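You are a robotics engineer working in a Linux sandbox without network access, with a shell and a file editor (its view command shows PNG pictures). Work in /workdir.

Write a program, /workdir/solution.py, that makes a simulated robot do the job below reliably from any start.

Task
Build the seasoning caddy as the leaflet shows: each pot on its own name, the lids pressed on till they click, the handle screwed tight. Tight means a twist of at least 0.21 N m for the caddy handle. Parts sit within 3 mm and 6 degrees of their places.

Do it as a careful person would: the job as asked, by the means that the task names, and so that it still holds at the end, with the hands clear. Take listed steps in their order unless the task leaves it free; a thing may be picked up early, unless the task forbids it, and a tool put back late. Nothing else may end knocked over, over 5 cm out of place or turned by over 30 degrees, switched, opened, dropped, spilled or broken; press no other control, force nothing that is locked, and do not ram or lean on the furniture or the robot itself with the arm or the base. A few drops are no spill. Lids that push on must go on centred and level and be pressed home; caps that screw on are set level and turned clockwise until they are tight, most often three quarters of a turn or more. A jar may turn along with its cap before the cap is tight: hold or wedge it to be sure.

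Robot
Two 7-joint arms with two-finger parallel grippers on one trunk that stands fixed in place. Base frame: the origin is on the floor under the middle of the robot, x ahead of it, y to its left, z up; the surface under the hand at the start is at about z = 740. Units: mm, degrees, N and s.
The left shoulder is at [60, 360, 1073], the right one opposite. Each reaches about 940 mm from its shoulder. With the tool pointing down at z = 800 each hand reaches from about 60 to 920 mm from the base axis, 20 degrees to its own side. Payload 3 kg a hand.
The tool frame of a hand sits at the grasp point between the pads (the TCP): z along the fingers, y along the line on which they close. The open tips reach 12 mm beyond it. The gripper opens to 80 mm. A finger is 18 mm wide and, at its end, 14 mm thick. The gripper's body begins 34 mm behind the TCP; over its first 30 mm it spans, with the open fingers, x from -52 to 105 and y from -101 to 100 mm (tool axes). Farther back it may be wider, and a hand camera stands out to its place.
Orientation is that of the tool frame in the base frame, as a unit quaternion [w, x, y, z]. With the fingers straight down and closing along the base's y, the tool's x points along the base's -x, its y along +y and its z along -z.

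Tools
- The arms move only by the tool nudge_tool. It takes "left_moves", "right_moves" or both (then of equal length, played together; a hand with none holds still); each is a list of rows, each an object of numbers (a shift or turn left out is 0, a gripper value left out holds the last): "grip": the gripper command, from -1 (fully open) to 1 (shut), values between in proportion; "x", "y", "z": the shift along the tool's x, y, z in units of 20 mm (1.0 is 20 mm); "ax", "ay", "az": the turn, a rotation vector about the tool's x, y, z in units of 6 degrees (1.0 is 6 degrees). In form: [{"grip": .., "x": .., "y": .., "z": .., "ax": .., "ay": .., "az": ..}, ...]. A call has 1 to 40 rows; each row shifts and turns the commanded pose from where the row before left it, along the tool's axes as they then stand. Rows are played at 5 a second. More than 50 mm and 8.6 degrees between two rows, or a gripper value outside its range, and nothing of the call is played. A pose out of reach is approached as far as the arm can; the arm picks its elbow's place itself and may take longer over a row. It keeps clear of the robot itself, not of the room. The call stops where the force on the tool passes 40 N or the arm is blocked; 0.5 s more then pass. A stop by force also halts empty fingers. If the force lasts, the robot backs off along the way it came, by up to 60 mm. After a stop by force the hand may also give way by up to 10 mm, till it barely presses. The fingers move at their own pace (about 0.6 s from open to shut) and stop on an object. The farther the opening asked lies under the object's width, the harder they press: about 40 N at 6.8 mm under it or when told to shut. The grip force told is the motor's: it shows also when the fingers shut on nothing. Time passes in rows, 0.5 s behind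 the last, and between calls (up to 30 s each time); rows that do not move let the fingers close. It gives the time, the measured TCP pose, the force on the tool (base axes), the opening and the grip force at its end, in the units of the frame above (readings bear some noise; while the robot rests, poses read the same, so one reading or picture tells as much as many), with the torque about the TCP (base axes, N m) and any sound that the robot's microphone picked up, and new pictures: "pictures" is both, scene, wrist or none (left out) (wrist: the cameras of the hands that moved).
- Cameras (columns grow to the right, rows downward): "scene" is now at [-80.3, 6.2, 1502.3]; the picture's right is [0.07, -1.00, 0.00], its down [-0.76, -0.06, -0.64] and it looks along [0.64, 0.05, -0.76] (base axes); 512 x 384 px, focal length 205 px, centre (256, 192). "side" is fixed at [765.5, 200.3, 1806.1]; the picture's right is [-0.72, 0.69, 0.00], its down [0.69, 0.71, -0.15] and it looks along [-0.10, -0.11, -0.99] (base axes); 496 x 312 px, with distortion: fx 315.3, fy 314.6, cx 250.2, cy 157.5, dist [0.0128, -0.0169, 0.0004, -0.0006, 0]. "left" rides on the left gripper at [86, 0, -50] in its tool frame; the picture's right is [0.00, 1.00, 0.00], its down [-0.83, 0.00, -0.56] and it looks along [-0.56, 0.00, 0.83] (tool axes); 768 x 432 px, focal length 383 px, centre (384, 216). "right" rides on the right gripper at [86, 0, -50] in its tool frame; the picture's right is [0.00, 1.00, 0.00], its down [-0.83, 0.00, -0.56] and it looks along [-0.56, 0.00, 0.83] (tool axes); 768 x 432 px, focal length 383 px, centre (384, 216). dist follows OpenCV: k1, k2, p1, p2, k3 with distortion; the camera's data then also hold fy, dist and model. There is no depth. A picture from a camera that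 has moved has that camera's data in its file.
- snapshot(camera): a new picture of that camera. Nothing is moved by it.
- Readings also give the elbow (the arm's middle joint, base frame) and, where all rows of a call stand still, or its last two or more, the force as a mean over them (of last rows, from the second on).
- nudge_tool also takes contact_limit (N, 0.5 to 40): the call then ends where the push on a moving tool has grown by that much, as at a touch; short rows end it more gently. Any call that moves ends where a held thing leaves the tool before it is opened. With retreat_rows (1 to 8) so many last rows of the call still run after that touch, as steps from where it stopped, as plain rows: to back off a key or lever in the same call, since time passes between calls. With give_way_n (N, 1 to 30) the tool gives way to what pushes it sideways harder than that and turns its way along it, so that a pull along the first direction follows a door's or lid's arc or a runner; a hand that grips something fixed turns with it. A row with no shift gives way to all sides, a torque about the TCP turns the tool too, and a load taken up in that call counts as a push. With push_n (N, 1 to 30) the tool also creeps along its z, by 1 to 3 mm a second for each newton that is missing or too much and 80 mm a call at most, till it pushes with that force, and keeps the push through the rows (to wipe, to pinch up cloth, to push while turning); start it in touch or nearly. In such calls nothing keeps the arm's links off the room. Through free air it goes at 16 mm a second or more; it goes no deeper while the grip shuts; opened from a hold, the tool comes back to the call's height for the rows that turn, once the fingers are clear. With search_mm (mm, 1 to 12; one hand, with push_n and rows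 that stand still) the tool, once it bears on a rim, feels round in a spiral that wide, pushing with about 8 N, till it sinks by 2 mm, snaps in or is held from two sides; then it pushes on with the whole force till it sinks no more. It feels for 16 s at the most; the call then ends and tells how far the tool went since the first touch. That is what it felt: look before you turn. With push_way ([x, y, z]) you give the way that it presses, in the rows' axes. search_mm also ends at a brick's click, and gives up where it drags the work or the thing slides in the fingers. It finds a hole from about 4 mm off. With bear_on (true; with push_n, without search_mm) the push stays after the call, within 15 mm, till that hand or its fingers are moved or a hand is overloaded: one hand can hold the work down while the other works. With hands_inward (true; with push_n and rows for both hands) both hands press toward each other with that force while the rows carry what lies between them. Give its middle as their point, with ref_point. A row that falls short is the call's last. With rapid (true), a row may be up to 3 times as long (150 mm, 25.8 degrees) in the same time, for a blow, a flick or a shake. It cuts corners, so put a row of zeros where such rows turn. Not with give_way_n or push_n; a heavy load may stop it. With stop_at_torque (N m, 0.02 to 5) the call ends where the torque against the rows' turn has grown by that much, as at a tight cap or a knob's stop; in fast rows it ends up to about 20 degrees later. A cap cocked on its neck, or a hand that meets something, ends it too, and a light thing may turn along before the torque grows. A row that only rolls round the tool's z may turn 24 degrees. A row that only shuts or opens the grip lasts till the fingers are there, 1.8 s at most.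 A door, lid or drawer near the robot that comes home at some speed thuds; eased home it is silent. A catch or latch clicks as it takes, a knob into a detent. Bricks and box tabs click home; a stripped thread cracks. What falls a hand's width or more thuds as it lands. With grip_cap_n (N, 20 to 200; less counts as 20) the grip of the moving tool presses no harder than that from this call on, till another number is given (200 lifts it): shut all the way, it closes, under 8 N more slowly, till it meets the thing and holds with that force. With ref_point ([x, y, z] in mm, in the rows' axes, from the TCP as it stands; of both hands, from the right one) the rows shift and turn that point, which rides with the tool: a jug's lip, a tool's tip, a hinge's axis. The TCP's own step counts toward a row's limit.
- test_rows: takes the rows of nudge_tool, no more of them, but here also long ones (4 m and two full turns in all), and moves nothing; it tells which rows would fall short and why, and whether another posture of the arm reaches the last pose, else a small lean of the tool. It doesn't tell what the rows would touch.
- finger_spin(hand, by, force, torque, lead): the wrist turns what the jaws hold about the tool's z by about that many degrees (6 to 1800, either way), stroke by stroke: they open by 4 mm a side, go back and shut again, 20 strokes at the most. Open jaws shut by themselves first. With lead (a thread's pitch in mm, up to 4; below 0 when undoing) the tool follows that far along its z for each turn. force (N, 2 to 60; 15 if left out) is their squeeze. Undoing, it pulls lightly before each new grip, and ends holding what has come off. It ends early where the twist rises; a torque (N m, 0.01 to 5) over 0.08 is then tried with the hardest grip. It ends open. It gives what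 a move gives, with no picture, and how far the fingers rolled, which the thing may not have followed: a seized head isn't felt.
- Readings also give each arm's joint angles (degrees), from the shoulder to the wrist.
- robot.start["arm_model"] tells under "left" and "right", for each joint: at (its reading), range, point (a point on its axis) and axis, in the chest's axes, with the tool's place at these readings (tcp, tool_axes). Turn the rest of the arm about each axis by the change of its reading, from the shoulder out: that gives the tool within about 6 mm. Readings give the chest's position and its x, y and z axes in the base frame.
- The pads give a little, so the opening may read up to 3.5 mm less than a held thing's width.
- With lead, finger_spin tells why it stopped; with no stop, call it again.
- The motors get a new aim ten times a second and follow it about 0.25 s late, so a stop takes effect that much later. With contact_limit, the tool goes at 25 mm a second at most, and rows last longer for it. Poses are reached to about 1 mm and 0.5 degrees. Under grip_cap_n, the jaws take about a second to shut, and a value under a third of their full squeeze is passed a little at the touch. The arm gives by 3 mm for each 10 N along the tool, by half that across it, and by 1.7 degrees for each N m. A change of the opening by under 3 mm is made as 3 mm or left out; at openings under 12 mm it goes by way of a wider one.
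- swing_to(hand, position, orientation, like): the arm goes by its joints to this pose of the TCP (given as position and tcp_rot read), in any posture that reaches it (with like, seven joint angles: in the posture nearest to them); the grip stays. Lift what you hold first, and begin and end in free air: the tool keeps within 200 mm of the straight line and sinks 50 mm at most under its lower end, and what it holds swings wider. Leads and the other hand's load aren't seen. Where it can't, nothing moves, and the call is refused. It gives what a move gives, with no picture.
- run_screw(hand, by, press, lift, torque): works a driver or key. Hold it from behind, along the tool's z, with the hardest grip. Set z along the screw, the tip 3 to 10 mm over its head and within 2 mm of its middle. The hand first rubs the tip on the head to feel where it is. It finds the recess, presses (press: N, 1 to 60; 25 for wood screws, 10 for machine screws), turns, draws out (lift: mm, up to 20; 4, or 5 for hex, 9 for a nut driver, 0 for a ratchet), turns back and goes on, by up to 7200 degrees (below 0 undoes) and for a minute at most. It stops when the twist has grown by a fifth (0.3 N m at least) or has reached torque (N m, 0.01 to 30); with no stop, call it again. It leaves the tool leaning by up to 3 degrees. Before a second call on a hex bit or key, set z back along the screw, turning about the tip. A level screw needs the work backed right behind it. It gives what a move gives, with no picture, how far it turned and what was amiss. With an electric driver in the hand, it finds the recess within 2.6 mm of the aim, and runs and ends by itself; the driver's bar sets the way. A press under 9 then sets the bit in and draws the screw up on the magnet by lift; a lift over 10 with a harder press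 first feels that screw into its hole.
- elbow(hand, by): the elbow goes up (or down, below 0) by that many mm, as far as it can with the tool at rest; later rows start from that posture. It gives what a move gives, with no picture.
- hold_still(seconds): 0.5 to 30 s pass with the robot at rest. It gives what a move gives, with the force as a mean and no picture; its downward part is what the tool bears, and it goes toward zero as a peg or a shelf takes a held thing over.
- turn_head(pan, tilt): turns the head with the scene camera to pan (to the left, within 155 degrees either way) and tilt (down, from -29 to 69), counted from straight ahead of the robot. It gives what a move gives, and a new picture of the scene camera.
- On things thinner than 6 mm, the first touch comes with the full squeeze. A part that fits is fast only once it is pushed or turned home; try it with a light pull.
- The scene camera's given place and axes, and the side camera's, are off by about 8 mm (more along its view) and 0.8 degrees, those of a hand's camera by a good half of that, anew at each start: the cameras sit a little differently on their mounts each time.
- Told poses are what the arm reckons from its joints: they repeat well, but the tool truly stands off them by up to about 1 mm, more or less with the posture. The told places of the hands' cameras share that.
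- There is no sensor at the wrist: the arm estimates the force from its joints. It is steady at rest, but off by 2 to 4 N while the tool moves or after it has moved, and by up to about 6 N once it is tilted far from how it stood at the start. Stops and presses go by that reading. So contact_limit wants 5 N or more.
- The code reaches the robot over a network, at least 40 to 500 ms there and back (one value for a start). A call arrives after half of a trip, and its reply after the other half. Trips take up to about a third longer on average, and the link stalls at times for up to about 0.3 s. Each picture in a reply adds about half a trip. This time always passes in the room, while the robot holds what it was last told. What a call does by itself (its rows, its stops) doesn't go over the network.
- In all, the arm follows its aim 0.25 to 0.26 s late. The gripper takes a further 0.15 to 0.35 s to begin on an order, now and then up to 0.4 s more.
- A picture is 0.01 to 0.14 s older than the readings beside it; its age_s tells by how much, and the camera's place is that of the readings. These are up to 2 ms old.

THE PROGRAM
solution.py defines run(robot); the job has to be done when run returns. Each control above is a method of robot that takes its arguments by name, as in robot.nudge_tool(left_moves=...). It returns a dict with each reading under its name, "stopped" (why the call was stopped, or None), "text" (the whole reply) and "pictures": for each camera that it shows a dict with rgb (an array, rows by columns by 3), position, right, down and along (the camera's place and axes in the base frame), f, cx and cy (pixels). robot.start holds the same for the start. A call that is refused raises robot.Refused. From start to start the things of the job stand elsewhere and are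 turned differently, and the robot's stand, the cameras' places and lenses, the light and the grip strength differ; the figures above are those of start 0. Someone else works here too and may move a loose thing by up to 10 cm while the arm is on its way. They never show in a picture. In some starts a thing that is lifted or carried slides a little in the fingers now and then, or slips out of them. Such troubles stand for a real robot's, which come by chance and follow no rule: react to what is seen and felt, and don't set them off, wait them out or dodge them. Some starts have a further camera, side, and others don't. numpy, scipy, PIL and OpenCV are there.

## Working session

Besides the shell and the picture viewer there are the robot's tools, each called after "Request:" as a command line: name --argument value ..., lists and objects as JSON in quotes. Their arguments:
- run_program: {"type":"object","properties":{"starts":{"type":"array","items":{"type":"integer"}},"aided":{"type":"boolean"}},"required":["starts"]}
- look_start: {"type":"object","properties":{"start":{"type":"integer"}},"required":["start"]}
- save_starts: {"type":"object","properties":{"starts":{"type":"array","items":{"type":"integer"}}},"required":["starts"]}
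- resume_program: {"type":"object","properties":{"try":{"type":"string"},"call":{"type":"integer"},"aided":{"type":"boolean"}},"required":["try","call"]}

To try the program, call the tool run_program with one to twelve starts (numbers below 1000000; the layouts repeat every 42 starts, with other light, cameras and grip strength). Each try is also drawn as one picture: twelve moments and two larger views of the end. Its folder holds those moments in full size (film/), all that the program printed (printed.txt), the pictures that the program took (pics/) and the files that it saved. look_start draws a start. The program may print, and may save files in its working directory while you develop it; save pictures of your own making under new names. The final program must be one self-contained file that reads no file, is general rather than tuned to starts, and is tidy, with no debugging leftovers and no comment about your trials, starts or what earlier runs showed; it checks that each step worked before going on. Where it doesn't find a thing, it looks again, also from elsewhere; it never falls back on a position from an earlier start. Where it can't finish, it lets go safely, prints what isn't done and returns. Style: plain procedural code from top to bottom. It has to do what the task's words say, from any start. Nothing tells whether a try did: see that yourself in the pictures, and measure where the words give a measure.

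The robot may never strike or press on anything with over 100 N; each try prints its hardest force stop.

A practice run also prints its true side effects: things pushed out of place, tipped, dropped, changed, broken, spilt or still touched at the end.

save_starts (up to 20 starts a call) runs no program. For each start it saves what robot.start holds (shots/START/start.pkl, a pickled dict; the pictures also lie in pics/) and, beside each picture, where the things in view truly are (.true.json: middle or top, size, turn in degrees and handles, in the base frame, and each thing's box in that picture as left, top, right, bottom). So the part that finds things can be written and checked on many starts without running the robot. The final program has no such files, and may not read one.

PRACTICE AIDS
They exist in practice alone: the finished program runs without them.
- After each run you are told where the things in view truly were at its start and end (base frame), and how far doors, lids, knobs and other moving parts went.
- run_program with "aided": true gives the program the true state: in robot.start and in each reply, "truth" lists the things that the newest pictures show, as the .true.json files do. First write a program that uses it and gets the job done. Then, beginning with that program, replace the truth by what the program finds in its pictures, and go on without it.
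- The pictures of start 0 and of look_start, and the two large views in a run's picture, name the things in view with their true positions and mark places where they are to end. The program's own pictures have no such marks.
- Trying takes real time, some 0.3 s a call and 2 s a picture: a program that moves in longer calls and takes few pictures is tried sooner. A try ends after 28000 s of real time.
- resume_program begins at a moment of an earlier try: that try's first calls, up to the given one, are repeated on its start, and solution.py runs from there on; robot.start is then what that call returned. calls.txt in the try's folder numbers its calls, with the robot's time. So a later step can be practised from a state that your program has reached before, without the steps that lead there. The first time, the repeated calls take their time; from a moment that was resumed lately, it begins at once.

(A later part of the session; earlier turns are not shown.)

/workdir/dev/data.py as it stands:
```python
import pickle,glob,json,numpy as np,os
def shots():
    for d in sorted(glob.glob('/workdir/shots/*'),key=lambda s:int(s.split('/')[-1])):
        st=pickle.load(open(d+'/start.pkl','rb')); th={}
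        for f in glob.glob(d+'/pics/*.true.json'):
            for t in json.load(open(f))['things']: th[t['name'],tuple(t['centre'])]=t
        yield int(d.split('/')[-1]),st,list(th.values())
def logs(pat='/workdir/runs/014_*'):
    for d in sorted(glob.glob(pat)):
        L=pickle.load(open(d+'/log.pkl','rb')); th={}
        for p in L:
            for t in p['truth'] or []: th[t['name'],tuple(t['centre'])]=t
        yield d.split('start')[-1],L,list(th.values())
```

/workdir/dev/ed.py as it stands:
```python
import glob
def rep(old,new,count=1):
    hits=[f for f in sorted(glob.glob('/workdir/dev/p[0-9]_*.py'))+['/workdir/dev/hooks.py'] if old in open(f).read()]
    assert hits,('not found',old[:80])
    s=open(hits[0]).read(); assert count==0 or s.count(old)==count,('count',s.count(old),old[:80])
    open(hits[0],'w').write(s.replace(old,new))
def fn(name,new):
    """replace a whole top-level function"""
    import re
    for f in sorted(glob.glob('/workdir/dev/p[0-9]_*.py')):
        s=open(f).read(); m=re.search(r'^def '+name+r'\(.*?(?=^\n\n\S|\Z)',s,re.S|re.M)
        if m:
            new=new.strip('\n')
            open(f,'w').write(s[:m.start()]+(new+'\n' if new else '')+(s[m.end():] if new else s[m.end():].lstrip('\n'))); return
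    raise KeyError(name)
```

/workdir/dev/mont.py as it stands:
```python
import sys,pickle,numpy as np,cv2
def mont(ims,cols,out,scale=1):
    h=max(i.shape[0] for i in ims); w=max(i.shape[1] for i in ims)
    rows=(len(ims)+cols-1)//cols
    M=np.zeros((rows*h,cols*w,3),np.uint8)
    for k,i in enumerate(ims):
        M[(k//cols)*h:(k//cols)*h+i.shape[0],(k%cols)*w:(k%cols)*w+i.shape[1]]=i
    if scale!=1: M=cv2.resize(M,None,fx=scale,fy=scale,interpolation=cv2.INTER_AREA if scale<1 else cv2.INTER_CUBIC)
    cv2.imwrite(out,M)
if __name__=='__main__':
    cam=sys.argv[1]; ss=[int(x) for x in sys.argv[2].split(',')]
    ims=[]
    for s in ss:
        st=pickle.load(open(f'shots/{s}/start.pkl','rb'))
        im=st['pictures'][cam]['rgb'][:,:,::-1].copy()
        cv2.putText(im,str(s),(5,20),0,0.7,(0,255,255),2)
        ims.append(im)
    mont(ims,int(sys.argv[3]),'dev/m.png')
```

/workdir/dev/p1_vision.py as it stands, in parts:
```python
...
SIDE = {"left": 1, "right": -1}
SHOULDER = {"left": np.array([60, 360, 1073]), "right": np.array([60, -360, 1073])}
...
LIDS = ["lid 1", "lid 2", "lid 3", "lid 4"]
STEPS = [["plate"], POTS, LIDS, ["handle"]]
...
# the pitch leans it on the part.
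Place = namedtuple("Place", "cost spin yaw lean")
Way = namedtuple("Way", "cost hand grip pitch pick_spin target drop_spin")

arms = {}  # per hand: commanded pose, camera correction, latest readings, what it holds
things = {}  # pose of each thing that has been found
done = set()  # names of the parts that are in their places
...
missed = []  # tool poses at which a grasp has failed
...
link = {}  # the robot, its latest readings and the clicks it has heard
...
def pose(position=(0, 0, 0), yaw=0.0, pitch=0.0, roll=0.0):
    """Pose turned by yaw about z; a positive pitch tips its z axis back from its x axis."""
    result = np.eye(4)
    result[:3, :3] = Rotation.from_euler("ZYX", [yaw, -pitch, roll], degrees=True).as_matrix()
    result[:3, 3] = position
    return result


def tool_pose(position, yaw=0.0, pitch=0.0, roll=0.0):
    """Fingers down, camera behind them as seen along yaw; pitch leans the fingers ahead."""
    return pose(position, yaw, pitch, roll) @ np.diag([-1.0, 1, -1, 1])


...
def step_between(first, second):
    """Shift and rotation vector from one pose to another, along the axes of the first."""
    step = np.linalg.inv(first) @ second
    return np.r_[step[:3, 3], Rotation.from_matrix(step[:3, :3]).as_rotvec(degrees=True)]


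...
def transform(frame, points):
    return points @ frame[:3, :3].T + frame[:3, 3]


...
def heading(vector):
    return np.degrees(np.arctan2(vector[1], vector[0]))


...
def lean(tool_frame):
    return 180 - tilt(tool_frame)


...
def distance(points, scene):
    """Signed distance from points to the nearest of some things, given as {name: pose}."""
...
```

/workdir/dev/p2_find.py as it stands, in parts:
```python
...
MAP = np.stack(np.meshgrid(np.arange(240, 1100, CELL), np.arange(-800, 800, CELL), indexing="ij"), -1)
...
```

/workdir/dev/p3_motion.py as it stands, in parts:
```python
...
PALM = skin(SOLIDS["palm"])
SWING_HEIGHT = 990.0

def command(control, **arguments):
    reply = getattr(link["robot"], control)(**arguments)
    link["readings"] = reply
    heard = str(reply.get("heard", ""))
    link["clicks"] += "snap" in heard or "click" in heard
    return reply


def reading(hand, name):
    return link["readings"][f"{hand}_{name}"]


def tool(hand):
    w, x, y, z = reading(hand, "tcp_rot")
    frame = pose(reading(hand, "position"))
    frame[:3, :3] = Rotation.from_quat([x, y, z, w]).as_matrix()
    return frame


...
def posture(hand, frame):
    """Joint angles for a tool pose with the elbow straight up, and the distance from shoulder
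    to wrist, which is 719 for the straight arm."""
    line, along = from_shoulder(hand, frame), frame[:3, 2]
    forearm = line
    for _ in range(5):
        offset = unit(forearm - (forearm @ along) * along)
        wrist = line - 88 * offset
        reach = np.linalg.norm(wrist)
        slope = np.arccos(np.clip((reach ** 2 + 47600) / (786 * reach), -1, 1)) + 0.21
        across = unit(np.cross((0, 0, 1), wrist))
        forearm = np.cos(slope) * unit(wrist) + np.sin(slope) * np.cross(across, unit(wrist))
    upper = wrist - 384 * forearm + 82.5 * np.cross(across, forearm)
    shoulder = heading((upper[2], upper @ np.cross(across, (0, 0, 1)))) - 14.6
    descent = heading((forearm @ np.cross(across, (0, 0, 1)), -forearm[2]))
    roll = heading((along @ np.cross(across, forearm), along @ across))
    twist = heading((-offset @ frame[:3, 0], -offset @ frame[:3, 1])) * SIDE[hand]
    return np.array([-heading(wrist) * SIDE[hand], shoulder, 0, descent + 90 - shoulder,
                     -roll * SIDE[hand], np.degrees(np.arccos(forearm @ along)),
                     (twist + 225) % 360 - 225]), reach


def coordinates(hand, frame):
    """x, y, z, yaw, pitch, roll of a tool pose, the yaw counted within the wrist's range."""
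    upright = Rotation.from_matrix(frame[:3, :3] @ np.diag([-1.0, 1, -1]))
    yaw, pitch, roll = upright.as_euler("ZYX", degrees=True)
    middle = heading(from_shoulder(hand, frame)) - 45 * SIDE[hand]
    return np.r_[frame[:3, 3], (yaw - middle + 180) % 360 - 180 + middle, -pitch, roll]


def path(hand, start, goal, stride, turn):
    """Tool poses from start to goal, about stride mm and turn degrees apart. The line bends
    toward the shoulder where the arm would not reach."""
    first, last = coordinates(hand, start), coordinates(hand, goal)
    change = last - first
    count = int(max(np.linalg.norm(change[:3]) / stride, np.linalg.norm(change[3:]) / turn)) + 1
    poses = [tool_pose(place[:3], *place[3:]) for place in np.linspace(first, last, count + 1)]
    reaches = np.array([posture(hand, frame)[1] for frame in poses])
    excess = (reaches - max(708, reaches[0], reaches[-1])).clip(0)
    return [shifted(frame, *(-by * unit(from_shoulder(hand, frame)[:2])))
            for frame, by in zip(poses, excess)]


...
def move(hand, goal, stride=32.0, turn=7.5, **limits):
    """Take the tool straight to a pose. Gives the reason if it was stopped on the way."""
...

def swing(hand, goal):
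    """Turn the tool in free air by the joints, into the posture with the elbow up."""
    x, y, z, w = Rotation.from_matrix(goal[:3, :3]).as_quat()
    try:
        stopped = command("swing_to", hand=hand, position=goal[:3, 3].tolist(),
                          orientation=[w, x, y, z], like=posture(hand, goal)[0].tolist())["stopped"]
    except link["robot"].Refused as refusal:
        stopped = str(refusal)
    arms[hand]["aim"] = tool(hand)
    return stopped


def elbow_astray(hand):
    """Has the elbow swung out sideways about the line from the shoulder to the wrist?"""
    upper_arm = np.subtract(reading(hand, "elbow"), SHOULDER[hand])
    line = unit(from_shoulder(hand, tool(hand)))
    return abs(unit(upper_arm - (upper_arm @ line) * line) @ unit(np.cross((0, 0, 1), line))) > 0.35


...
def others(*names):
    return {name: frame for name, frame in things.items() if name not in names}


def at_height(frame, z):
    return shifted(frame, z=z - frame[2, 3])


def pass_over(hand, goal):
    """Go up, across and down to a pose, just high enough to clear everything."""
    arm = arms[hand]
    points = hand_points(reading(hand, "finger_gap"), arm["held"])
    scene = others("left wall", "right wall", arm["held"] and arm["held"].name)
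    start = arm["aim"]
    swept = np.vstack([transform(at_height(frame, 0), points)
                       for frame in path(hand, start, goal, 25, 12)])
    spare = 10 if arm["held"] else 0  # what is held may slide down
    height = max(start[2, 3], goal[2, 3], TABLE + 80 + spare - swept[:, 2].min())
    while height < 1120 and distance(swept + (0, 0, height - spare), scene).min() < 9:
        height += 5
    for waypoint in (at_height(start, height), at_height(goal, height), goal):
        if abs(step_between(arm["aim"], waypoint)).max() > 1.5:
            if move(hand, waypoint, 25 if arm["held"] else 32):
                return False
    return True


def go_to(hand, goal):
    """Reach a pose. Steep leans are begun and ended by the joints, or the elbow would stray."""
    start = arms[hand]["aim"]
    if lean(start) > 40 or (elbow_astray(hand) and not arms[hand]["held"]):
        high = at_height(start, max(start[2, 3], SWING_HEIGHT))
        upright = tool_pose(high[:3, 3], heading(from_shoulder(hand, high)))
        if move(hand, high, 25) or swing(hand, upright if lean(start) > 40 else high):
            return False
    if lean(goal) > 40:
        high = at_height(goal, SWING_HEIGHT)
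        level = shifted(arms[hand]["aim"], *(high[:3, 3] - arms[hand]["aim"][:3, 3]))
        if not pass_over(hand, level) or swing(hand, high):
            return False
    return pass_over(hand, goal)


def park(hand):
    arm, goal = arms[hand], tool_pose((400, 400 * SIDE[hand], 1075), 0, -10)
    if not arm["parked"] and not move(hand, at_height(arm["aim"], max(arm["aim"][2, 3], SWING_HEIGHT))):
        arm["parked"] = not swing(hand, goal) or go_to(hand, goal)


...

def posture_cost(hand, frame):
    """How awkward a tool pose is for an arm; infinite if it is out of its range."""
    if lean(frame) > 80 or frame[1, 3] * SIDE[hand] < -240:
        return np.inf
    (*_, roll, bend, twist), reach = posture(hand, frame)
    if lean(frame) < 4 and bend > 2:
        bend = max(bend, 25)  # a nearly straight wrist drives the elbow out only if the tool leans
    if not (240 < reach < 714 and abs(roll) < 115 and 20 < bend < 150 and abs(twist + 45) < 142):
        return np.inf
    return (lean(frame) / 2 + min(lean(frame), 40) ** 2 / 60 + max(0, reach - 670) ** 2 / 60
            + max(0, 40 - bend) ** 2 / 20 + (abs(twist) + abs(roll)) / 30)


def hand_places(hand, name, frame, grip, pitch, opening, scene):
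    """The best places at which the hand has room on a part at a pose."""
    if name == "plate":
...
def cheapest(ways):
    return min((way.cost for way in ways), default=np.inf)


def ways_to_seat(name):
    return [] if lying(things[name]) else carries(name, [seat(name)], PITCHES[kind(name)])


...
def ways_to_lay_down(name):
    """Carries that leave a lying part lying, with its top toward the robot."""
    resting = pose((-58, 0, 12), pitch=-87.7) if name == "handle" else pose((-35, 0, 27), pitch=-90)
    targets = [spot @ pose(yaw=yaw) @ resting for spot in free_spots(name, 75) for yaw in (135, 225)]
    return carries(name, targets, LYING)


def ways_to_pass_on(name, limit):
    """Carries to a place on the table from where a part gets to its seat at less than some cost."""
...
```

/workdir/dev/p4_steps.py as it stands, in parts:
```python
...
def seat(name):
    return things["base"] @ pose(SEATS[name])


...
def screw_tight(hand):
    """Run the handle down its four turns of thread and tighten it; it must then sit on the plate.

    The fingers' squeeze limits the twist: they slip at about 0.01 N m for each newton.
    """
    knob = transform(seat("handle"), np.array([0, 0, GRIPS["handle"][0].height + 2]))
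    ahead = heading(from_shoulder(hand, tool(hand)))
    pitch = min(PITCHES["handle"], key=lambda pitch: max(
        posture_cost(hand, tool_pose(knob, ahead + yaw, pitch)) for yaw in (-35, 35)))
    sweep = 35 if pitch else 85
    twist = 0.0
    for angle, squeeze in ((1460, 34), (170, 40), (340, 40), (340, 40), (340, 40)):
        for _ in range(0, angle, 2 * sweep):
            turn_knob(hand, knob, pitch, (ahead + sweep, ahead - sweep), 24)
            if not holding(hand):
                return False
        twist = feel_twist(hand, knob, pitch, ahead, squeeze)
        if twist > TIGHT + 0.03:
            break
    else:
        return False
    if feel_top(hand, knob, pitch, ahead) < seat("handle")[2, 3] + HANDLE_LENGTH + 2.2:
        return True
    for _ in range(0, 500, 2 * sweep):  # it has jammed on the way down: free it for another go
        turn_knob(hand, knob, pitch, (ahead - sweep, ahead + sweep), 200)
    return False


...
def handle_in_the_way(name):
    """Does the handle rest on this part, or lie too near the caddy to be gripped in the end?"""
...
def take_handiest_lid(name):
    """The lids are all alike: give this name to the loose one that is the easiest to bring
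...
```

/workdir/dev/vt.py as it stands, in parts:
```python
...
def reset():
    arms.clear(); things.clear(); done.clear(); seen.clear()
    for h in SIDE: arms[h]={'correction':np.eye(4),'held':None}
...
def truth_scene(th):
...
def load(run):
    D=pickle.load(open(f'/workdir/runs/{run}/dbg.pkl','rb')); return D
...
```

Request:
run_program --starts '[36]' --aided true

```text
start 36: the program ran to its end; ended at 62 s after 33 calls; force stops 0; side effects: none; picture: runs/032_start36/film.png
truly, at the start (base frame, mm): caddy base middle [531.0, 8.0, 766.0], turned -114.0 degrees; caddy well plate middle [630.0, -220.0, 755.0], turned -90.0 degrees; chilli seasoning pot middle [655.0, 378.0, 775.0], turned -68.0 degrees; sugar seasoning pot middle [874.0, 308.0, 775.0], turned -37.0 degrees; peanut seasoning pot middle [722.0, 239.0, 775.0], turned -94.0 degrees; herb seasoning pot middle [483.0, 195.0, 775.0], turned 58.0 degrees; seasoning pot lid middle [748.0, -21.0, 754.0], turned 124.0 degrees; seasoning pot lid middle [615.0, 226.0, 754.0], turned 59.0 degrees; seasoning pot lid middle [757.0, -368.0, 754.0], turned 162.0 degrees; seasoning pot lid middle [777.0, -229.0, 754.0], turned 40.0 degrees; caddy handle middle [543.0, -374.0, 754.0], turned 23.0 degrees; wooden plate rest middle [630.0, -220.0, 747.0], turned -90.0 degrees; wooden peg stand middle [620.0, -355.0, 751.0], turned -90.0 degrees
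truly, at the end (base frame, mm): caddy base middle [531.0, 8.0, 766.0], turned -114.0 degrees; caddy well plate middle [630.0, -220.0, 755.0], turned -90.0 degrees; chilli seasoning pot middle [655.0, 378.0, 775.0], turned -68.0 degrees; sugar seasoning pot middle [874.0, 308.0, 775.0], turned -37.0 degrees; peanut seasoning pot middle [722.0, 239.0, 775.0], turned -94.0 degrees; herb seasoning pot middle [483.0, 195.0, 775.0], turned 58.0 degrees; seasoning pot lid middle [748.0, -21.0, 754.0], turned 124.0 degrees; seasoning pot lid middle [615.0, 226.0, 754.0], turned 59.0 degrees; seasoning pot lid middle [757.0, -368.0, 754.0], turned 162.0 degrees; seasoning pot lid middle [777.0, -229.0, 754.0], turned 40.0 degrees; caddy handle middle [543.0, -374.0, 754.0], turned 23.0 degrees; wooden peg stand middle [620.0, -355.0, 751.0], turned -90.0 degrees; wooden plate rest middle [630.0, -220.0, 747.0], turned -90.0 degrees
.3 [ 409.8  270.2 1074.8] [  19.5  -44.3   -2.3  162.8  -15.1   44.7 -143.1] [ -91.1  416.7 1357. ] ideal [  17.5  -44.3    0.   162.9  -12.8   44.4 -145.4]
swing 36.6 [420.6 380.4 999.8] [ -3.5 -27.7   0.2 157.8   0.2  49.8  -3.5] [ -13.8  355.2 1391. ] ideal [ -3.2 -27.7   0.  157.8   0.   49.8  -3.4]
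carry 38.1 [480.  279.9 999.8] [  2.  -15.2   8.8 146.5   2.9  48.6   8.4] [  54.9  348.  1399. ] ideal [ 10.8 -15.1   0.  146.5  -0.2  48.6  10.7]
carry 39.7 [ 540.1  179.9 1000.2] [  7.2  -0.8  13.3 130.7   0.1  50.3   0.7] [ 133.   331.9 1389.9] ideal [ 20.6  -0.9   0.  130.7  -0.1  50.3   0.9]
carry 41.4 [600.1  80.  999.7] [ 11.5  15.1  17.  110.2  -5.3  55.7  -9.2] [ 211.   304.9 1357.9] ideal [ 27.4  14.5   0.  110.1   0.1  55.6 -12.9]
carry 43.0 [ 660.1  -19.8 1000.2] [ 17.5  33.8  19.3  82.6 -11.8  65.4 -21.1] [ 281.1  261.1 1292.2] ideal [ 32.4  32.4   0.   82.8  -0.1  64.6 -27.4]
swing 45.8 [400.2 100.4 999.8] [ 35.3 -15.2   2.  146.7   0.9  48.2  36.8] [  55.9  359.  1400. ] ideal [ 37.3 -15.1   0.  146.7   0.2  48.3  37.3]
carry 47.7 [ 470.4   99.7 1000.4] [ 36.   -5.1  -3.6 135.6  -0.5  49.9  -7.7] [ 107.1  331.9 1395. ] ideal [ 32.4  -5.1   0.  135.5  -0.   50.   -8. ]
carry 49.8 [ 539.7  100.1 1000. ] [ 33.6   4.3  -5.2 124.4   0.5  51.3 -52. ] [ 152.   308.2 1382. ] ideal [ 28.5   4.3   0.  124.3  -0.1  51.3 -51.6]
carry 51.8 [610.2 100.2 999.7] [ 32.3  14.5  -7.4 110.4   2.2  55.4 -96.1] [ 200.1  283.9 1357.8] ideal [ 25.3  14.5   0.  110.2  -0.   55.5 -94.4]
carry 53.7 [680.1 100.3 999.8] [  24.5   25.1   -2.1   94.4    1.1   60.2 -138.1] [ 251.1  276.1 1323.8] ideal [  22.7   25.2    0.    94.4    0.2   60.3 -137.6]
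swing 55.0 [ 800.3  100.5 1000.6] [  21.    38.3   -0.1   78.1  -13.9   47.5 -141. ] [ 302.8  266.8 1270. ] ideal [  21.    38.4    0.    78.1  -14.    47.6 -140.9]
carry 56.6 [699.8 150.4 998.5] [  19.4   18.2   -0.2  111.   -16.9   33.5 -138.4] [ 227.   301.7 1346.9] ideal [  19.2   18.2    0.   110.9  -17.1   33.6 -138.4]
carry 58.5 [599.6 200.5 999.1] [  22.6    2.6   -3.9  130.6  -25.7   35.7 -111.8] [ 151.   328.  1385.1] ideal [  18.7    2.6    0.   130.6  -26.1   35.9 -111.6]
carry 60.7 [500.3 249.2 999.1] [ 21.4 -12.9  -2.9 146.7 -29.   42.3 -90.6] [  71.1  360.2 1399. ] ideal [ 18.5 -12.9   0.  146.7 -28.1  42.1 -91.3]
carry 62.2 [400.6 299.4 999.4] [ 20.2 -31.   -2.3 161.2 -27.5  52.1 -74.3] [ -24.9  394.8 1386. ] ideal [ 18.  -31.    0.  161.3 -26.2  51.6 -75.6]
cpu 0 views 0 time 62.2 done 0 elbow 0 surveys None
```

```bash
cd /workdir; head -16 runs/032_start36/printed.txt
```

```text
swing 4.3 [ 699.7  300.7 1000.1] [  5.4  20.1  -0.1 102.    0.1  58.    5.1] [ 245.1  343.1 1340.8] ideal [  5.3  20.1   0.  102.    0.1  58.    5.1]
rows 7.6 [ 681.1 -100.8  999.1] [ 20.2  36.7  19.3  84.2  -4.6  42.4 -23.1] [ 285.9  247.2 1280.1] ideal [ 35.4  35.3   0.   83.9  11.7  42.9 -32. ]
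rows 10.6 [ 404.7   64.5 1074. ] [ 24.7 -13.   13.3 131.1   8.4  67.9  34.1] [  57.9  339.8 1398.9] ideal [ 38.8 -12.7   0.  131.2   5.3  67.5  36.6]
rows 13.9 [ 419.8  338.8 1075.4] [ 10.2 -29.9  -6.3 146.2  -2.9  69.8   6.4] [ -24.1  384.  1388.1] ideal [  3.3 -29.8   0.  146.2   0.2  69.7   3.6]
elbow 14.8 [ 419.8  338.8 1075.4] [ 10.2 -29.9  -6.3 146.2  -2.9  69.8   6.4] [ -24.1  384.  1388.1] ideal [  3.3 -29.8   0.  146.2   0.2  69.7   3.6]
time_s: 14.8
left_position: [419.8, 338.8, 1075.4]
left_tcp_rot: [-0.054, -0.003, 0.999, 0.002]
left_contact_force: [-1.3, -0.3, -0.1]
left_moment: [-0.08, -0.03, 0.01]
left_finger_gap: 79.9
left_fing
elbow 15.8 [ 419.8  338.8 1075.4] [ 10.2 -29.9  -6.3 146.2  -2.9  69.8   6.4] [ -24.1  384.  1388.1] ideal [  3.3 -29.8   0.  146.2   0.2  69.7   3.6]
swing 17.2 [ 400.1  399.5 1074.7] [ -5.8 -30.6  -0.3 146.5  -1.2  74.1  -5.5] [ -29.9  350.9 1387.1] ideal [ -6.1 -30.7   0.  146.4  -1.1  74.2  -5.6]
rows yaw 60 20.4 [ 409.7  270.8 1075.4] [ 11.3 -23.9   8.7 140.8  -9.9  78.2 -37.8] [   5.   358.1 1395.1] ideal [ 21.  -23.6   0.  140.6 -12.9  79.  -34.9]
rows yaw 90 22.1 [ 409.9  270.4 1075.1] [ 16.4 -28.9   6.3 146.5 -16.6  70.8 -61.9] [ -20.1  374.1 1389.1] ideal [ 23.4 -28.8   0.  146.3 -19.5  71.8 -59.4]
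```

```bash
cd /workdir; sed -n 16,26p runs/032_start36/printed.txt; sed -n 275,335p runs/031_start75/trace.txt | cut -c1-220; head -c 600 runs/031_start75/calls.txt
```

```text
rows yaw 90 22.1 [ 409.9  270.4 1075.1] [ 16.4 -28.9   6.3 146.5 -16.6  70.8 -61.9] [ -20.1  374.1 1389.1] ideal [ 23.4 -28.8   0.  146.3 -19.5  71.8 -59.4]
rows yaw 120 23.5 [ 409.9  270.1 1075.2] [ 21.9 -35.6   1.  153.4 -22.   61.2 -86.8] [ -49.1  402.  1378.1] ideal [ 23.  -35.5   0.  153.3 -22.6  61.6 -86.5]
rows yaw 150 25.0 [ 409.9  270.5 1075.1] [  28.2  -42.    -8.1  159.4  -26.3   52.2 -114.3] [ -67.1  441.  1363.1] ideal [  19.9  -41.8    0.   159.9  -19.2   50.1 -120.2]
rows yaw 170 26.3 [ 410.5  270.1 1075. ] [  32.6  -45.4  -15.3  162.   -28.7   48.  -132.9] [ -71.1  470.  1351.1] ideal [  17.6  -44.3    0.   163.   -13.5   44.1 -144.8]
elbow 27.6 [ 410.1  269.9 1074.9] [  18.7  -44.2   -1.4  162.9  -14.9   44.4 -142.9] [ -92.   413.9 1356.9] ideal [  17.7  -44.3    0.   163.   -13.6   44.3 -144.6]
swing 28.5 [ 410.2  270.5 1075. ] [  18.9  -44.4   -1.7  163.   -15.    44.3 -143.4] [ -91.9  415.  1357. ] ideal [  17.5  -44.5    0.   163.1  -13.4   44.1 -145.3]
down 30.4 [409.2 268.9 900.3] [  -3.1  -15.    13.1  171.6  -37.6    5.4 -122.8] [  56.9  341.  1398.8] ideal [  15.6  -14.8    0.   173.4  -68.4    9.  -139.7]
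up 32.3 [ 409.8  270.2 1074.8] [  19.5  -44.3   -2.3  162.8  -15.1   44.7 -143.1] [ -91.1  416.7 1357. ] ideal [  17.5  -44.3    0.   162.9  -12.8   44.4 -145.4]
swing 36.6 [420.6 380.4 999.8] [ -3.5 -27.7   0.2 157.8   0.2  49.8  -3.5] [ -13.8  355.2 1391. ] ideal [ -3.2 -27.7   0.  157.8   0.   49.8  -3.4]
carry 38.1 [480.  279.9 999.8] [  2.  -15.2   8.8 146.5   2.9  48.6   8.4] [  54.9  348.  1399. ] ideal [ 10.8 -15.1   0.  146.5  -0.2  48.6  10.7]
carry 39.7 [ 540.1  179.9 1000.2] [  7.2  -0.8  13.3 130.7   0.1  50.3   0.7] [ 133.   331.9 1389.9] ideal [ 20.6  -0.9   0.  130.7  -0.1  50.3   0.9]
   403   measure  lid 1 #43 q0.95 step [-0.2  1.8 -0.6  0.2 -0.3 -0. ] at [754.7 100.1 823.4] tilt 0.4 truth-est [-1.7 -1.1  0.6] tilt 0
   403   < tick_off lid 1 = True
   403  < fit_part = True
   403  > fit_part lid 3
   403   < tick_off lid 3 = False
   403   > pick lid 3 (46.07 right (25 15 38 False) 10 45 <[670.3 185.2 810. ] y-91.0 t0.0> 135)
   407    ELBOW 148 nudge_tool [-30.0, -352.1, 1387.0] [399.9, -399.9, 1074.8] [-5.6, -30.7, -0.5, 146.6, -1.2, 74.0, -5.4]
   407      . r 1 0.050000000000000044 {'grip_cap_n': 200} [ 399.9 -399.9 1074.8] F [-0.1, 0.5, -0.2] M 0.12 gap 37.8 0.0  
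   412        . l 1  {'hand': 'left'} [ 399.8  399.8 1074.8] F [-0.1, -0.3, 1.6] M 0.0 gap 25.7 0.1  
   412     < swing left = None
   420     measure  lid 3 #44 q1.00 step [-1.7  1.7  0.1  0.  -0.  -0. ] at [771.1  -2.1 753.3] tilt 0.0 truth-est [ 0.9 -0.9  0.7] tilt 0
   421    < locate right = True
   428      . r 14  {'contact_limit': 7} [771.4  -1.6 773.8] F [0.5, -0.2, -0.5] M 0.15 gap 37.8 0.1  
   430      . r 9  {'contact_limit': 5} [771.3  -1.8 763.8] F [0.0, 0.6, 0.9] M -0.03 gap 37.8 0.1  
   432      . r 1 1.0  [771.6  -1.5 765.5] F [0.6, 0.3, 3.0] M -0.13 gap 14.4 30.3  
   434    inhand truth-model (tool axes) [ 0.4 -0.3  0.4] tilt 0
   434    measure HELD lid 3 #45 q0.84 step [-0.8  0.6 -1.2  0.  -0.1 -0. ] at [770.   -1.8 776.3] tilt 0.3 truth-est [ 1.  -0.2  0.7] tilt 0
   434    measure HELD lid 3 #45 q0.84 step [-0.8  0.5  2.8  0.  -0.1 -0. ] at [770.1  -1.8 776.3] tilt 0.3 truth-est [ 0.9 -0.2  0.7] tilt 0
   434    measure HELD lid 3 #45 q0.86 step [-0.8  0.5  6.7  0.  -0.1 -0. ] at [770.1  -1.8 776.2] tilt 0.3 truth-est [ 0.9 -0.2  0.8] tilt 0
   434    measure HELD lid 3 #45 q0.30 step [ 5.2  0.8  0.1  0.  -0.  -0. ] at [774.1   2.6 765.6] tilt 0.2 truth-est [-3.1 -4.6 11.4] tilt 0
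   434   < pick = True
   434   > insert right lid 3 135
   439    inhand truth-model (tool axes) [-0.5  0.  -0.6] tilt 0
   439    measure HELD lid 3 #46 q0.80 step [ 0.2  0.4  0.1  0.  -0.  -0. ] at [670.6 185.1 883.4] tilt 0.2 truth-est [ 0.4 -0.1  0.6] tilt 0
   439    measure HELD lid 3 #46 q0.80 step [ 0.3  0.4  4.1  0.  -0.  -0. ] at [670.6 185.1 883.4] tilt 0.2 truth-est [ 0.4 -0.1  0.6] tilt 0
   439    measure HELD lid 3 #46 q0.32 step [ 0.6 -2.3  2.1 -0.  -0.   0. ] at [672.8 183.4 877.4] tilt 0.2 truth-est [-1.8  1.6  6.6] tilt 0
   439    measure HELD lid 3 #46 q0.31 step [ 1.1 -2.5  5.5 -0.  -0.   0. ] at [673.2 183.7 876.8] tilt 0.2 truth-est [-2.2  1.3  7.2] tilt 0
   439    measure  plate #46 q0.78 step [ 0.9 -3.1 -0.1 -0.   0.  -0.3] at [708.5 141.7 777.4] tilt 0.0 truth-est [ 2.5  0.3 -0.4] tilt 0
   439    measure  chilli pot #46 q0.98 step [ 0.   1.8  0.1 -0.   0.  -0. ] at [669.3 184.6 782.1] tilt 0.0 truth-est [ 0.7 -0.6 -0.1] tilt 0
   448       . r 13  {'contact_limit': 6} [670.6 185.  836.6] F [0.1, 0.1, 5.1] M -0.05 gap 14.4 30.5  
   448    < lower right = 1.04
   448    > press_home right 2
   449       . r 3   [670.9 185.5 836.5] F [-2.0, -1.2, 6.9] M -0.05 gap 14.4 30.3  
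   450       . r 3   [670.8 185.5 836.5] F [-0.8, -0.1, 9.5] M -0.02 gap 14.4 30.0  
   452       . r 3   [670.8 185.3 836.4] F [-1.1, -0.3, 11.0] M -0.02 gap 14.4 30.0  
   453       . r 3   [671.  185.5 836.4] F [-2.2, -1.2, 14.0] M -0.03 gap 14.4 30.1  
   454       . r 3   [671.2 185.7 836.3] F [-2.9, -1.7, 15.4] M -0.02 gap 14.4 30.0  
   456       . r 3   [671.3 185.9 836.3] F [-4.3, -3.1, 18.2] M -0.01 gap 14.4 29.8  
   457       . r 3   [671.  185.5 835.4] F [-5.9, -4.5, 19.3] M -0.02 gap 14.4 30.2  {'heard': 'snap'}
   459       . r 3   [670.9 185.5 835.4] F [-1.3, -0.6, 11.2] M -0.03 gap 14.4 30.0  
   460       . r 3   [670.8 185.4 835.4] F [0.6, 0.9, 6.8] M -0.01 gap 14.4 30.3  
   461    < press_home = True
   461   < insert = True
   463     . r 1 0.35  [670.9 185.3 835.3] F [0.4, -0.1, -0.3] M -0.01 gap 25.7 0.1  
   466   measure  plate #47 q0.90 step [-0.5 -0.2 -0.1 -0.   0.   0. ] at [708.3 142.3 777.4] tilt 0.0 truth-est [ 2.7 -0.3 -0.4] tilt 0
   466   measure  lid 3 #47 q0.88 step [-0.9  2.9 -1.5 -0.1 -0.  -0. ] at [670.2 186.  822.5] tilt 0.1 truth-est [ 0.8 -1.   1.5] tilt 0
   466   < tick_off lid 3 = True
   466  < fit_part = True
   466  > fit_part lid 4
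   466   < tick_off lid 4 = False
   466   > pass_on lid 4 ()
   466   < pass_on = False
   466  < fit_part = False
   466  > survey
   476     . r 1 -1.0  [670.3 184.7 907.4] F [0.6, -0.1, 0.1] M -0.24 gap 80.0 0.1  
   482   ELBOW 116 nudge_tool [96.0, -383.9, 1397.1] [404.5, -62.8, 1076.3] [71.1, -14.6, -30.2, 130.7, -2.4, 68.0, 43.1]
   483   ELBOW 116 nudge_tool [96.0, -383.9, 1397.1] [404.7, -65.2, 1075.4] [70.9, -14.7, -30.4, 130.9, -2.3, 68.1, 42.8]
   493   ELBOW 27 nudge_tool [-3.9, -473.0, 1373.0] [432.3, -338.4, 1071.8] [40.1, -34.3, -33.2, 145.6, -18.7, 69.4, 20.0]
   493     . r 8   [ 432.3 -338.4 1071.8] F [-0.5, -0.4, 0.6] M 0.0 gap 80.0 0.0 stopped in row 8 (right hand): the arm was blocked (forearm on something outside); the commanded pose is now t {'the right forearm leant on
   495     . l 1 -1.0  [ 400.1  399.7 1074.8] F [0.7, 0.1, 0.9] M 0.07 gap 79.6 0.0  
   496   ELBOW 27 nudge_tool [-3.9, -473.0, 1373.0] [432.2, -338.3, 1071.9] [40.1, -34.4, -33.2, 145.6, -18.7, 69.3, 20.0]
1 0.9 s nudge_tool
2 1.8 s nudge_tool
3 3.9 s swing_to
4 5.2 s nudge_tool
5 8.4 s nudge_tool
6 8.6 s snapshot
7 11.2 s nudge_tool
8 11.5 s snapshot
9 14.3 s nudge_tool
10 14.6 s snapshot
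11 17.3 s nudge_tool
12 17.7 s snapshot
13 18.9 s nudge_tool
14 19.9 s nudge_tool
15 21.2 s swing_to
16 24.0 s nudge_tool
17 24.3 s snapshot
18 26.7 s nudge_tool
19 26.9 s snapshot
20 29.8 s nudge_tool
21 30.0 s snapshot
22 32.8 s nudge_tool
23 33.1 s snapshot
24 40.7 s nudge_tool
25 42.5 s nudge_tool
26 42.8 s snapshot
27 46.2 s nudge_tool
28 47.2 s nudge_tool
29 47.5 s snapshot
30 49.4 s nudge_tool
31 51.5 s
```

```bash
cd /workdir/dev; cat > e1.py <<'E'
from ed import *
rep('''Place = namedtuple("Place", "cost spin yaw lean")''','''Place = namedtuple("Place", "cost spin yaw lean")''')
rep('''arms = {}  # per hand''','''# An arm's joint angles, the distance from its shoulder to its wrist, and its elbow's place.
Posture = namedtuple("Posture", "joints reach elbow")

arms = {}  # per hand''')
rep('''    """Joint angles for a tool pose with the elbow straight up, and the distance from shoulder
    to wrist, which is 719 for the straight arm."""''','''    """The posture for a tool pose with the elbow straight up. The straight arm's reach is 719."""''')
rep('''    return np.array([-heading(wrist) * SIDE[hand], shoulder, 0, descent + 90 - shoulder,
                     -roll * SIDE[hand], np.degrees(np.arccos(forearm @ along)),
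                     (twist + 225) % 360 - 225]), reach
''','''    joints = [-heading(wrist) * SIDE[hand], shoulder, 0, descent + 90 - shoulder,
              -roll * SIDE[hand], np.degrees(np.arccos(forearm @ along)), (twist + 225) % 360 - 225]
    return Posture(joints, reach, SHOULDER[hand] + upper)


def wall_room(hand, point):
    """How far a point is from the table's edge on this hand's side, beyond which a wall may be."""
    wall = things.get(hand + " wall")
    return 150.0 if wall is None else SIDE[hand] * (wall[1, 3] - point[1]) - 100
''')
rep("posture(hand, frame)[1] for frame","posture(hand, frame).reach for frame")
fn('swing','''
def swing(hand, goal):
    """Go through free air by the joints, into the posture with the elbow up. Gives the reason
    if the arm was stopped; a refusal leaves it where it is."""
    x, y, z, w = Rotation.from_matrix(goal[:3, :3]).as_quat()
    try:
        reply = command("swing_to", hand=hand, position=goal[:3, 3].tolist(), orientation=[w, x, y, z],
                        like=[float(angle) for angle in posture(hand, goal).joints])
    except link["robot"].Refused:
        return None
    arms[hand]["aim"] = tool(hand)
    return reply["stopped"]
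''')
fn('elbow_astray','''
def move_in_legs(hand, goal):
    """A long move. Under rows the elbow strays sideways, so near a wall it is set upright again
    after each short leg."""
    for _ in range(30):
        room = max(60, wall_room(hand, reading(hand, "elbow")))
        legs = path(hand, arms[hand]["aim"], goal, 0.7 * room, room / 5)
        stopped = move(hand, legs[1], 25 if arms[hand]["held"] else 32)
        upright = wall_room(hand, posture(hand, tool(hand)).elbow)
        if wall_room(hand, reading(hand, "elbow")) < min(150, upright - 25):
            command("elbow", hand=hand, by=100)
        if stopped or len(legs) == 2:
            break
    return stopped
''')
rep('''        if abs(step_between(arm["aim"], waypoint)).max() > 1.5:
            if move(hand, waypoint, 25 if arm["held"] else 32):
                return False
''','''        if abs(step_between(arm["aim"], waypoint)).max() > 1.5 and move_in_legs(hand, waypoint):
            return False
''')
fn('go_to','''
def go_to(hand, goal):
    """Reach a pose. Long ways go by the joints, but for those of a part that is held upright."""
    start = arms[hand]["aim"]
    change = coordinates(hand, goal) - coordinates(hand, start)
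    far = np.linalg.norm(change[:2]) > 120 or np.linalg.norm(change[3:]) > 90
    steep = max(lean(start), lean(goal)) > 45
    if (steep and (far or abs(change[4]) > 25)) or (far and not arms[hand]["held"]):
        high = [at_height(frame, max(frame[2, 3], SWING_HEIGHT)) for frame in (start, goal)]
        if (start[2, 3] < SWING_HEIGHT and move_in_legs(hand, high[0])) or swing(hand, high[1]):
            return False
    return pass_over(hand, goal)
''')
fn('park','''
def park(hand):
    if not arms[hand]["parked"]:
        arms[hand]["parked"] = go_to(hand, tool_pose((400, 400 * SIDE[hand], 1075), 0, -10))
''')
fn('posture_cost','''
def posture_cost(hand, frame):
    """How awkward a tool pose is for an arm; infinite if it is out of its range."""
    if lean(frame) > 80 or frame[1, 3] * SIDE[hand] < -240:
        return np.inf
    (*_, roll, bend, twist), reach, elbow = posture(hand, frame)
    if lean(frame) < 4 and bend > 2:
        bend = max(bend, 25)  # a nearly straight wrist drives the elbow out only if the tool leans
    room, wound = wall_room(hand, elbow), abs(twist + 45)
    if not (240 < reach < 714 and abs(roll) < 115 and 20 < bend < 150 and wound < 142 and room > 80):
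        return np.inf
    return (lean(frame) / 2 + min(lean(frame), 40) ** 2 / 60 + max(0, reach - 670) ** 2 / 60
            + max(0, 40 - bend) ** 2 / 20 + (abs(twist) + abs(roll)) / 30
            + max(0, wound - 100) * max(0, 600 - reach) / 100 + max(0, 130 - room) ** 2 / 40)
''')
rep("SWING_HEIGHT = 990.0","SWING_HEIGHT = 1000.0")
E
python3 e1.py; python3 - <<'E'
exec(open('/workdir/dev/vt.py').read())
for run in ('031_start44','031_start57','031_start65','031_start71','031_start75'):
    D=load(run); v=D['views'][17]; th=v['things']
    t=[t for w in D['views'][:8] for t in w['truth'] if 'handle' in t['name']][0]
    print(run,t['centre'],t['yaw'],t['tilt'],'axis heading',heading(th['handle'][:2,2]),th['handle'][:3,3],'walls',th['left wall'][1,3]-100,th['right wall'][1,3]+100,th['leaflet'][:2,3])
s,st,th=next(shots())
for t in th: print({k:v for k,v in t.items() if k!='box'})
E
```

```text
031_start44 [674.0, -143.0, 760.0] 172.0 95 axis heading -122.6206698351487 [708.12 -92.93 764.13] walls 680.0 -612.5 [860.   32.5]
031_start57 [778.0, -413.0, 754.0] 24.0 87 axis heading -69.7727166143393 [ 757.53 -356.45  754.33] walls 592.5 -717.5 [905. -70.]
031_start65 [799.0, -276.0, 754.0] 94.0 87 axis heading 178.46738153635306 [ 858.46 -277.36  751.5 ] walls 725.0 -570.0 [902.5  77.5]
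031_start71 [459.0, -257.0, 762.0] -171.0 97 axis heading -172.47841377524614 [ 517.84 -249.42  765.23] walls 582.5 -715.0 [857.5 -32.5]
031_start75 [789.0, -255.0, 754.0] -3.0 87 axis heading -95.73785584221996 [ 794.36 -199.08  757.31] walls 780.0 -500.0 [902.5 135. ]
{'name': 'caddy base', 'centre': [723.0, 199.0, 766.0], 'size': [168.0, 168.0, 52.0], 'yaw': 13.0, 'tilt': 0, 'foot_top_z': [740.0, 792.0]}
{'name': 'caddy well plate', 'centre': [530.0, -132.0, 755.0], 'size': [168.0, 168.0, 3.0], 'yaw': -103.0, 'tilt': 0, 'foot_top_z': [754.0, 757.0]}
{'name': 'chilli seasoning pot', 'centre': [541.0, 440.0, 775.0], 'size': [54.0, 54.0, 70.0], 'yaw': -150.0, 'tilt': 0, 'foot_top_z': [740.0, 810.0]}
{'name': 'sugar seasoning pot', 'centre': [791.0, 414.0, 775.0], 'size': [54.0, 54.0, 70.0], 'yaw': 5.0, 'tilt': 0, 'foot_top_z': [740.0, 810.0]}
{'name': 'peanut seasoning pot', 'centre': [513.0, 175.0, 775.0], 'size': [54.0, 54.0, 70.0], 'yaw': -124.0, 'tilt': 0, 'foot_top_z': [740.0, 810.0]}
{'name': 'herb seasoning pot', 'centre': [694.0, 454.0, 775.0], 'size': [54.0, 54.0, 70.0], 'yaw': 140.0, 'tilt': 0, 'foot_top_z': [740.0, 810.0]}
{'name': 'seasoning pot lid', 'centre': [517.0, 303.0, 754.0], 'size': [54.0, 54.0, 28.0], 'yaw': 15.0, 'tilt': 0, 'foot_top_z': [740.0, 768.0]}
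{'name': 'seasoning pot lid', 'centre': [487.0, 38.0, 754.0], 'size': [54.0, 54.0, 28.0], 'yaw': 6.0, 'tilt': 0, 'foot_top_z': [740.0, 768.0]}
{'name': 'seasoning pot lid', 'centre': [703.0, -332.0, 754.0], 'size': [54.0, 54.0, 28.0], 'yaw': 89.0, 'tilt': 0, 'foot_top_z': [740.0, 768.0]}
{'name': 'seasoning pot lid', 'centre': [713.0, -170.0, 754.0], 'size': [54.0, 54.0, 28.0], 'yaw': 39.0, 'tilt': 0, 'foot_top_z': [740.0, 768.0]}
{'name': 'caddy handle', 'centre': [387.0, -83.0, 754.0], 'size': [32.0, 32.0, 117.0], 'yaw': 106.0, 'tilt': 88, 'foot_top_z': [734.0, 775.0]}
{'name': 'wooden plate rest', 'centre': [538.0, -164.0, 747.0], 'size': [144.0, 140.0, 14.0], 'yaw': -89.0, 'tilt': 0, 'foot_top_z': [740.0, 754.0]}
{'name': 'wooden peg stand', 'centre': [620.0, -305.0, 751.0], 'size': [60.0, 60.0, 23.0], 'yaw': -90.0, 'tilt': 0, 'foot_top_z': [740.0, 763.0]}
{'name': 'caddy leaflet', 'centre': [947.0, 98.0, 873.0], 'size': [420.0, 193.0, 265.0], 'yaw': -89.0, 'tilt': 0, 'foot_top_z': [740.0, 1005.0]}
```

```bash
cd /workdir/dev; cat > t12.py <<'E'
exec(open('/workdir/dev/vt.py').read())
# offline planner check on all layouts, from truth
import random
LAY={}
def layer(colour,z): return LAY.get(colour,LAY['zero'])
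def setup(th,rng):
    reset(); missed.clear(); things.update(truth_scene(th)); d={t['name']:t for t in th}
    L=d['caddy leaflet']; things['leaflet']=pose((L['centre'][0]-96,L['centre'][1],740),L['yaw']+90)@pose(pitch=-27)
    y=L['centre'][1]; things['left wall']=pose((0,y+750,0)); things['right wall']=pose((0,y-750,0))
    h=d.get('caddy handle')
    if h:
        if h['tilt']<30: things['handle']=pose((*h['centre'][:2],h['centre'][2]-58.5))
        else:
            for k in range(30):
                T=pose((*h['centre'][:2],h['centre'][2]-14),rng.uniform(0,360))@pose((-58,0,12),pitch=-87.7)
                if distance(transform(T,np.c_[np.zeros((9,2)),np.linspace(0,117,9)]),others('handle','plate')).min()>14: break
            things['handle']=T
    LAY['zero']=np.zeros(MAP.shape[:2],np.float32); wood=LAY['zero'].copy()
    for n,t in d.items():
        if 'stand' in n: wood[np.linalg.norm(MAP-t['centre'][:2],axis=2)<30]=1
        if 'rest' in n:
            l=abs((MAP-t['centre'][:2])@pose(yaw=t['yaw'])[:2,:2]); wood[((l[...,0]>60)&(l[...,0]<72)&(l[...,1]<70))|((l[...,0]<72)&(l[...,1]<6))]=1
    LAY['wood']=wood; LAY['table']=((abs(MAP[...,1]-y)<650)&(MAP[...,0]>330)&(MAP[...,0]<1050)&(wood==0)).astype(np.float32)
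def plan(name):
    o=''
    for k in range(4):
        ways=ways_to_seat(name)
        det=ways_to_pass_on(name,cheapest(ways)-70) if cheapest(ways)>110 else []
        if det:
            o+='>%.0f%s%d'%(det[0].cost,det[0].hand[0],det[0].pitch); things[name]=det[0].target
        elif ways: return o+' %.0f%s%d'%(ways[0].cost,ways[0].hand[0],ways[0].pitch)
        else: return None
    return None
if __name__=='__main__':
  sel=[int(a) for a in sys.argv[1:]]
  for s,st,th in shots():
    if s>41 or (sel and s not in sel): continue
    setup(th,random.Random(s)); out=[]
    for step in STEPS:
        todo=[n for n in sorted(step,key=lambda n:-seat(n)[0,3])]
        for name in todo*2:
            if name in done: continue
            if name in LIDS: take_handiest_lid(name)
            if name not in things: out.append(name+' unseen'); done.add(name); things[name]=seat(name); continue
            if handle_in_the_way(name):
                w=ways_to_lay_down('handle'); out.append('LAY%s'%(w and round(w[0].cost)))
                if w: things['handle']=w[0].target
            at=things[name][:2,3].round(); r=plan(name)
            if r is None: out.append('\n    NOWAY %s %s'%(name,at))
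            else:
                done.add(name); things[name]=seat(name)
                if '>' in r or int(r.split()[-1].replace('l',' ').replace('r',' ').split()[0])>70: out.append(name[:5]+r+(str(at) if name!='handle' else ''))
        for name in step:
            if name not in done: done.add(name); things[name]=seat(name)
    print(s,*out,sep=' | ',flush=True)
E
(python3 t12.py $(seq 0 2 41) > o1.txt &  python3 t12.py $(seq 1 2 41) > o2.txt; wait); cat o1.txt o2.txt
```

```text
0 | lid 2 84r20[ 703. -332.] | handl>101l66 0l0Traceback (most recent call last):
  File "/workdir/dev/t12.py", line 38, in <module>
    setup(th,random.Random(s)); out=[]
    ~~~~~^^^^^^^^^^^^^^^^^^^^^
  File "/workdir/dev/t12.py", line 8, in setup
    L=d['caddy leaflet']; things['leaflet']=pose((L['centre'][0]-96,L['centre'][1],740),L['yaw']+90)@pose(pitch=-27)
      ~^^^^^^^^^^^^^^^^^
KeyError: 'caddy leaflet'
Traceback (most recent call last):
  File "/workdir/dev/t12.py", line 38, in <module>
    setup(th,random.Random(s)); out=[]
    ~~~~~^^^^^^^^^^^^^^^^^^^^^
  File "/workdir/dev/t12.py", line 8, in setup
    L=d['caddy leaflet']; things['leaflet']=pose((L['centre'][0]-96,L['centre'][1],740),L['yaw']+90)@pose(pitch=-27)
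      ~^^^^^^^^^^^^^^^^^
KeyError: 'caddy leaflet'
```

```bash
cd /workdir/dev; python3 - <<'E'
from data import *
for s,st,th in shots():
    if s>41: continue
    d={t['name']:t for t in th}; L=d.get('caddy leaflet')
    print(s,len(th),L and L['centre'][:2],d['caddy base']['centre'][:2],d.get('wooden peg stand',{}).get('centre'),end=' ; ')
E
```

```text
0 14 [947.0, 98.0] [723.0, 199.0] [620.0, -305.0, 751.0] ; 1 13 None [507.0, 41.0] [620.0, -455.0, 751.0] ; 2 13 None [496.0, 19.0] [620.0, -355.0, 751.0] ; 3 13 None [718.0, 4.0] [683.0, -370.0, 751.0] ; 4 13 None [656.0, 193.0] [620.0, -255.0, 751.0] ; 5 14 [910.0, 16.0] [693.0, 103.0] [621.0, -340.0, 751.0] ; 6 13 None [741.0, -34.0] [670.0, -405.0, 751.0] ; 7 13 None [720.0, 19.0] [670.0, -405.0, 751.0] ; 8 14 [954.0, 30.0] [587.0, 31.0] [725.0, -370.0, 751.0] ; 9 13 None [791.0, -71.0] [670.0, -405.0, 751.0] ; 10 13 None [670.0, 130.0] [500.0, -252.0, 751.0] ; 11 14 [935.0, -11.0] [701.0, -10.0] [573.0, -440.0, 751.0] ; 12 13 None [630.0, -83.0] [620.0, -455.0, 751.0] ; 13 13 None [678.0, -2.0] [620.0, -405.0, 751.0] ; 14 13 None [674.0, 22.0] [671.0, -353.0, 751.0] ; 15 11 None [784.0, -78.0] None ; 16 13 None [715.0, -30.0] [670.0, -405.0, 751.0] ; 17 14 [954.0, -70.0] [666.0, -78.0] [573.0, -471.0, 751.0] ; 18 13 None [552.0, -33.0] [620.0, -355.0, 751.0] ; 19 13 None [664.0, 91.0] [620.0, -305.0, 751.0] ; 20 13 None [670.0, 80.0] [620.0, -305.0, 751.0] ; 21 13 None [668.0, 122.0] [620.0, -255.0, 751.0] ; 22 14 [944.0, -93.0] [566.0, -102.0] [620.0, -455.0, 751.0] ; 23 13 None [801.0, 42.0] [715.0, -350.0, 751.0] ; 24 14 [954.0, -20.0] [650.0, -77.0] [599.0, -431.0, 751.0] ; 25 13 None [670.0, 30.0] [461.0, -268.0, 751.0] ; 26 13 None [753.0, -37.0] [670.0, -405.0, 751.0] ; 27 13 None [720.0, 80.0] [682.0, -311.0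, 751.0] ; 28 13 None [729.0, 59.0] [637.0, -386.0, 751.0] ; 29 13 None [478.0, 32.0] [620.0, -455.0, 751.0] ; 30 13 None [748.0, -36.0] [720.0, -405.0, 751.0] ; 31 13 None [664.0, -76.0] [620.0, -455.0, 751.0] ; 32 13 None [641.0, 35.0] [620.0, -355.0, 751.0] ; 33 13 None [710.0, 142.0] [670.0, -255.0, 751.0] ; 34 13 None [723.0, 0.0] [729.0, -433.0, 751.0] ; 35 13 None [696.0, 33.0] [620.0, -355.0, 751.0] ; 36 13 None [531.0, 8.0] [620.0, -355.0, 751.0] ; 37 13 None [682.0, 5.0] [666.0, -381.0, 751.0] ; 38 13 None [480.0, 87.0] [638.0, -323.0, 751.0] ; 39 13 None [564.0, 5.0] [674.0, -400.0, 751.0] ; 40 13 None [666.0, 127.0] [620.0, -255.0, 751.0] ; 41 13 None [712.0, 11.0] [659.0, -382.0, 751.0] ; 
```

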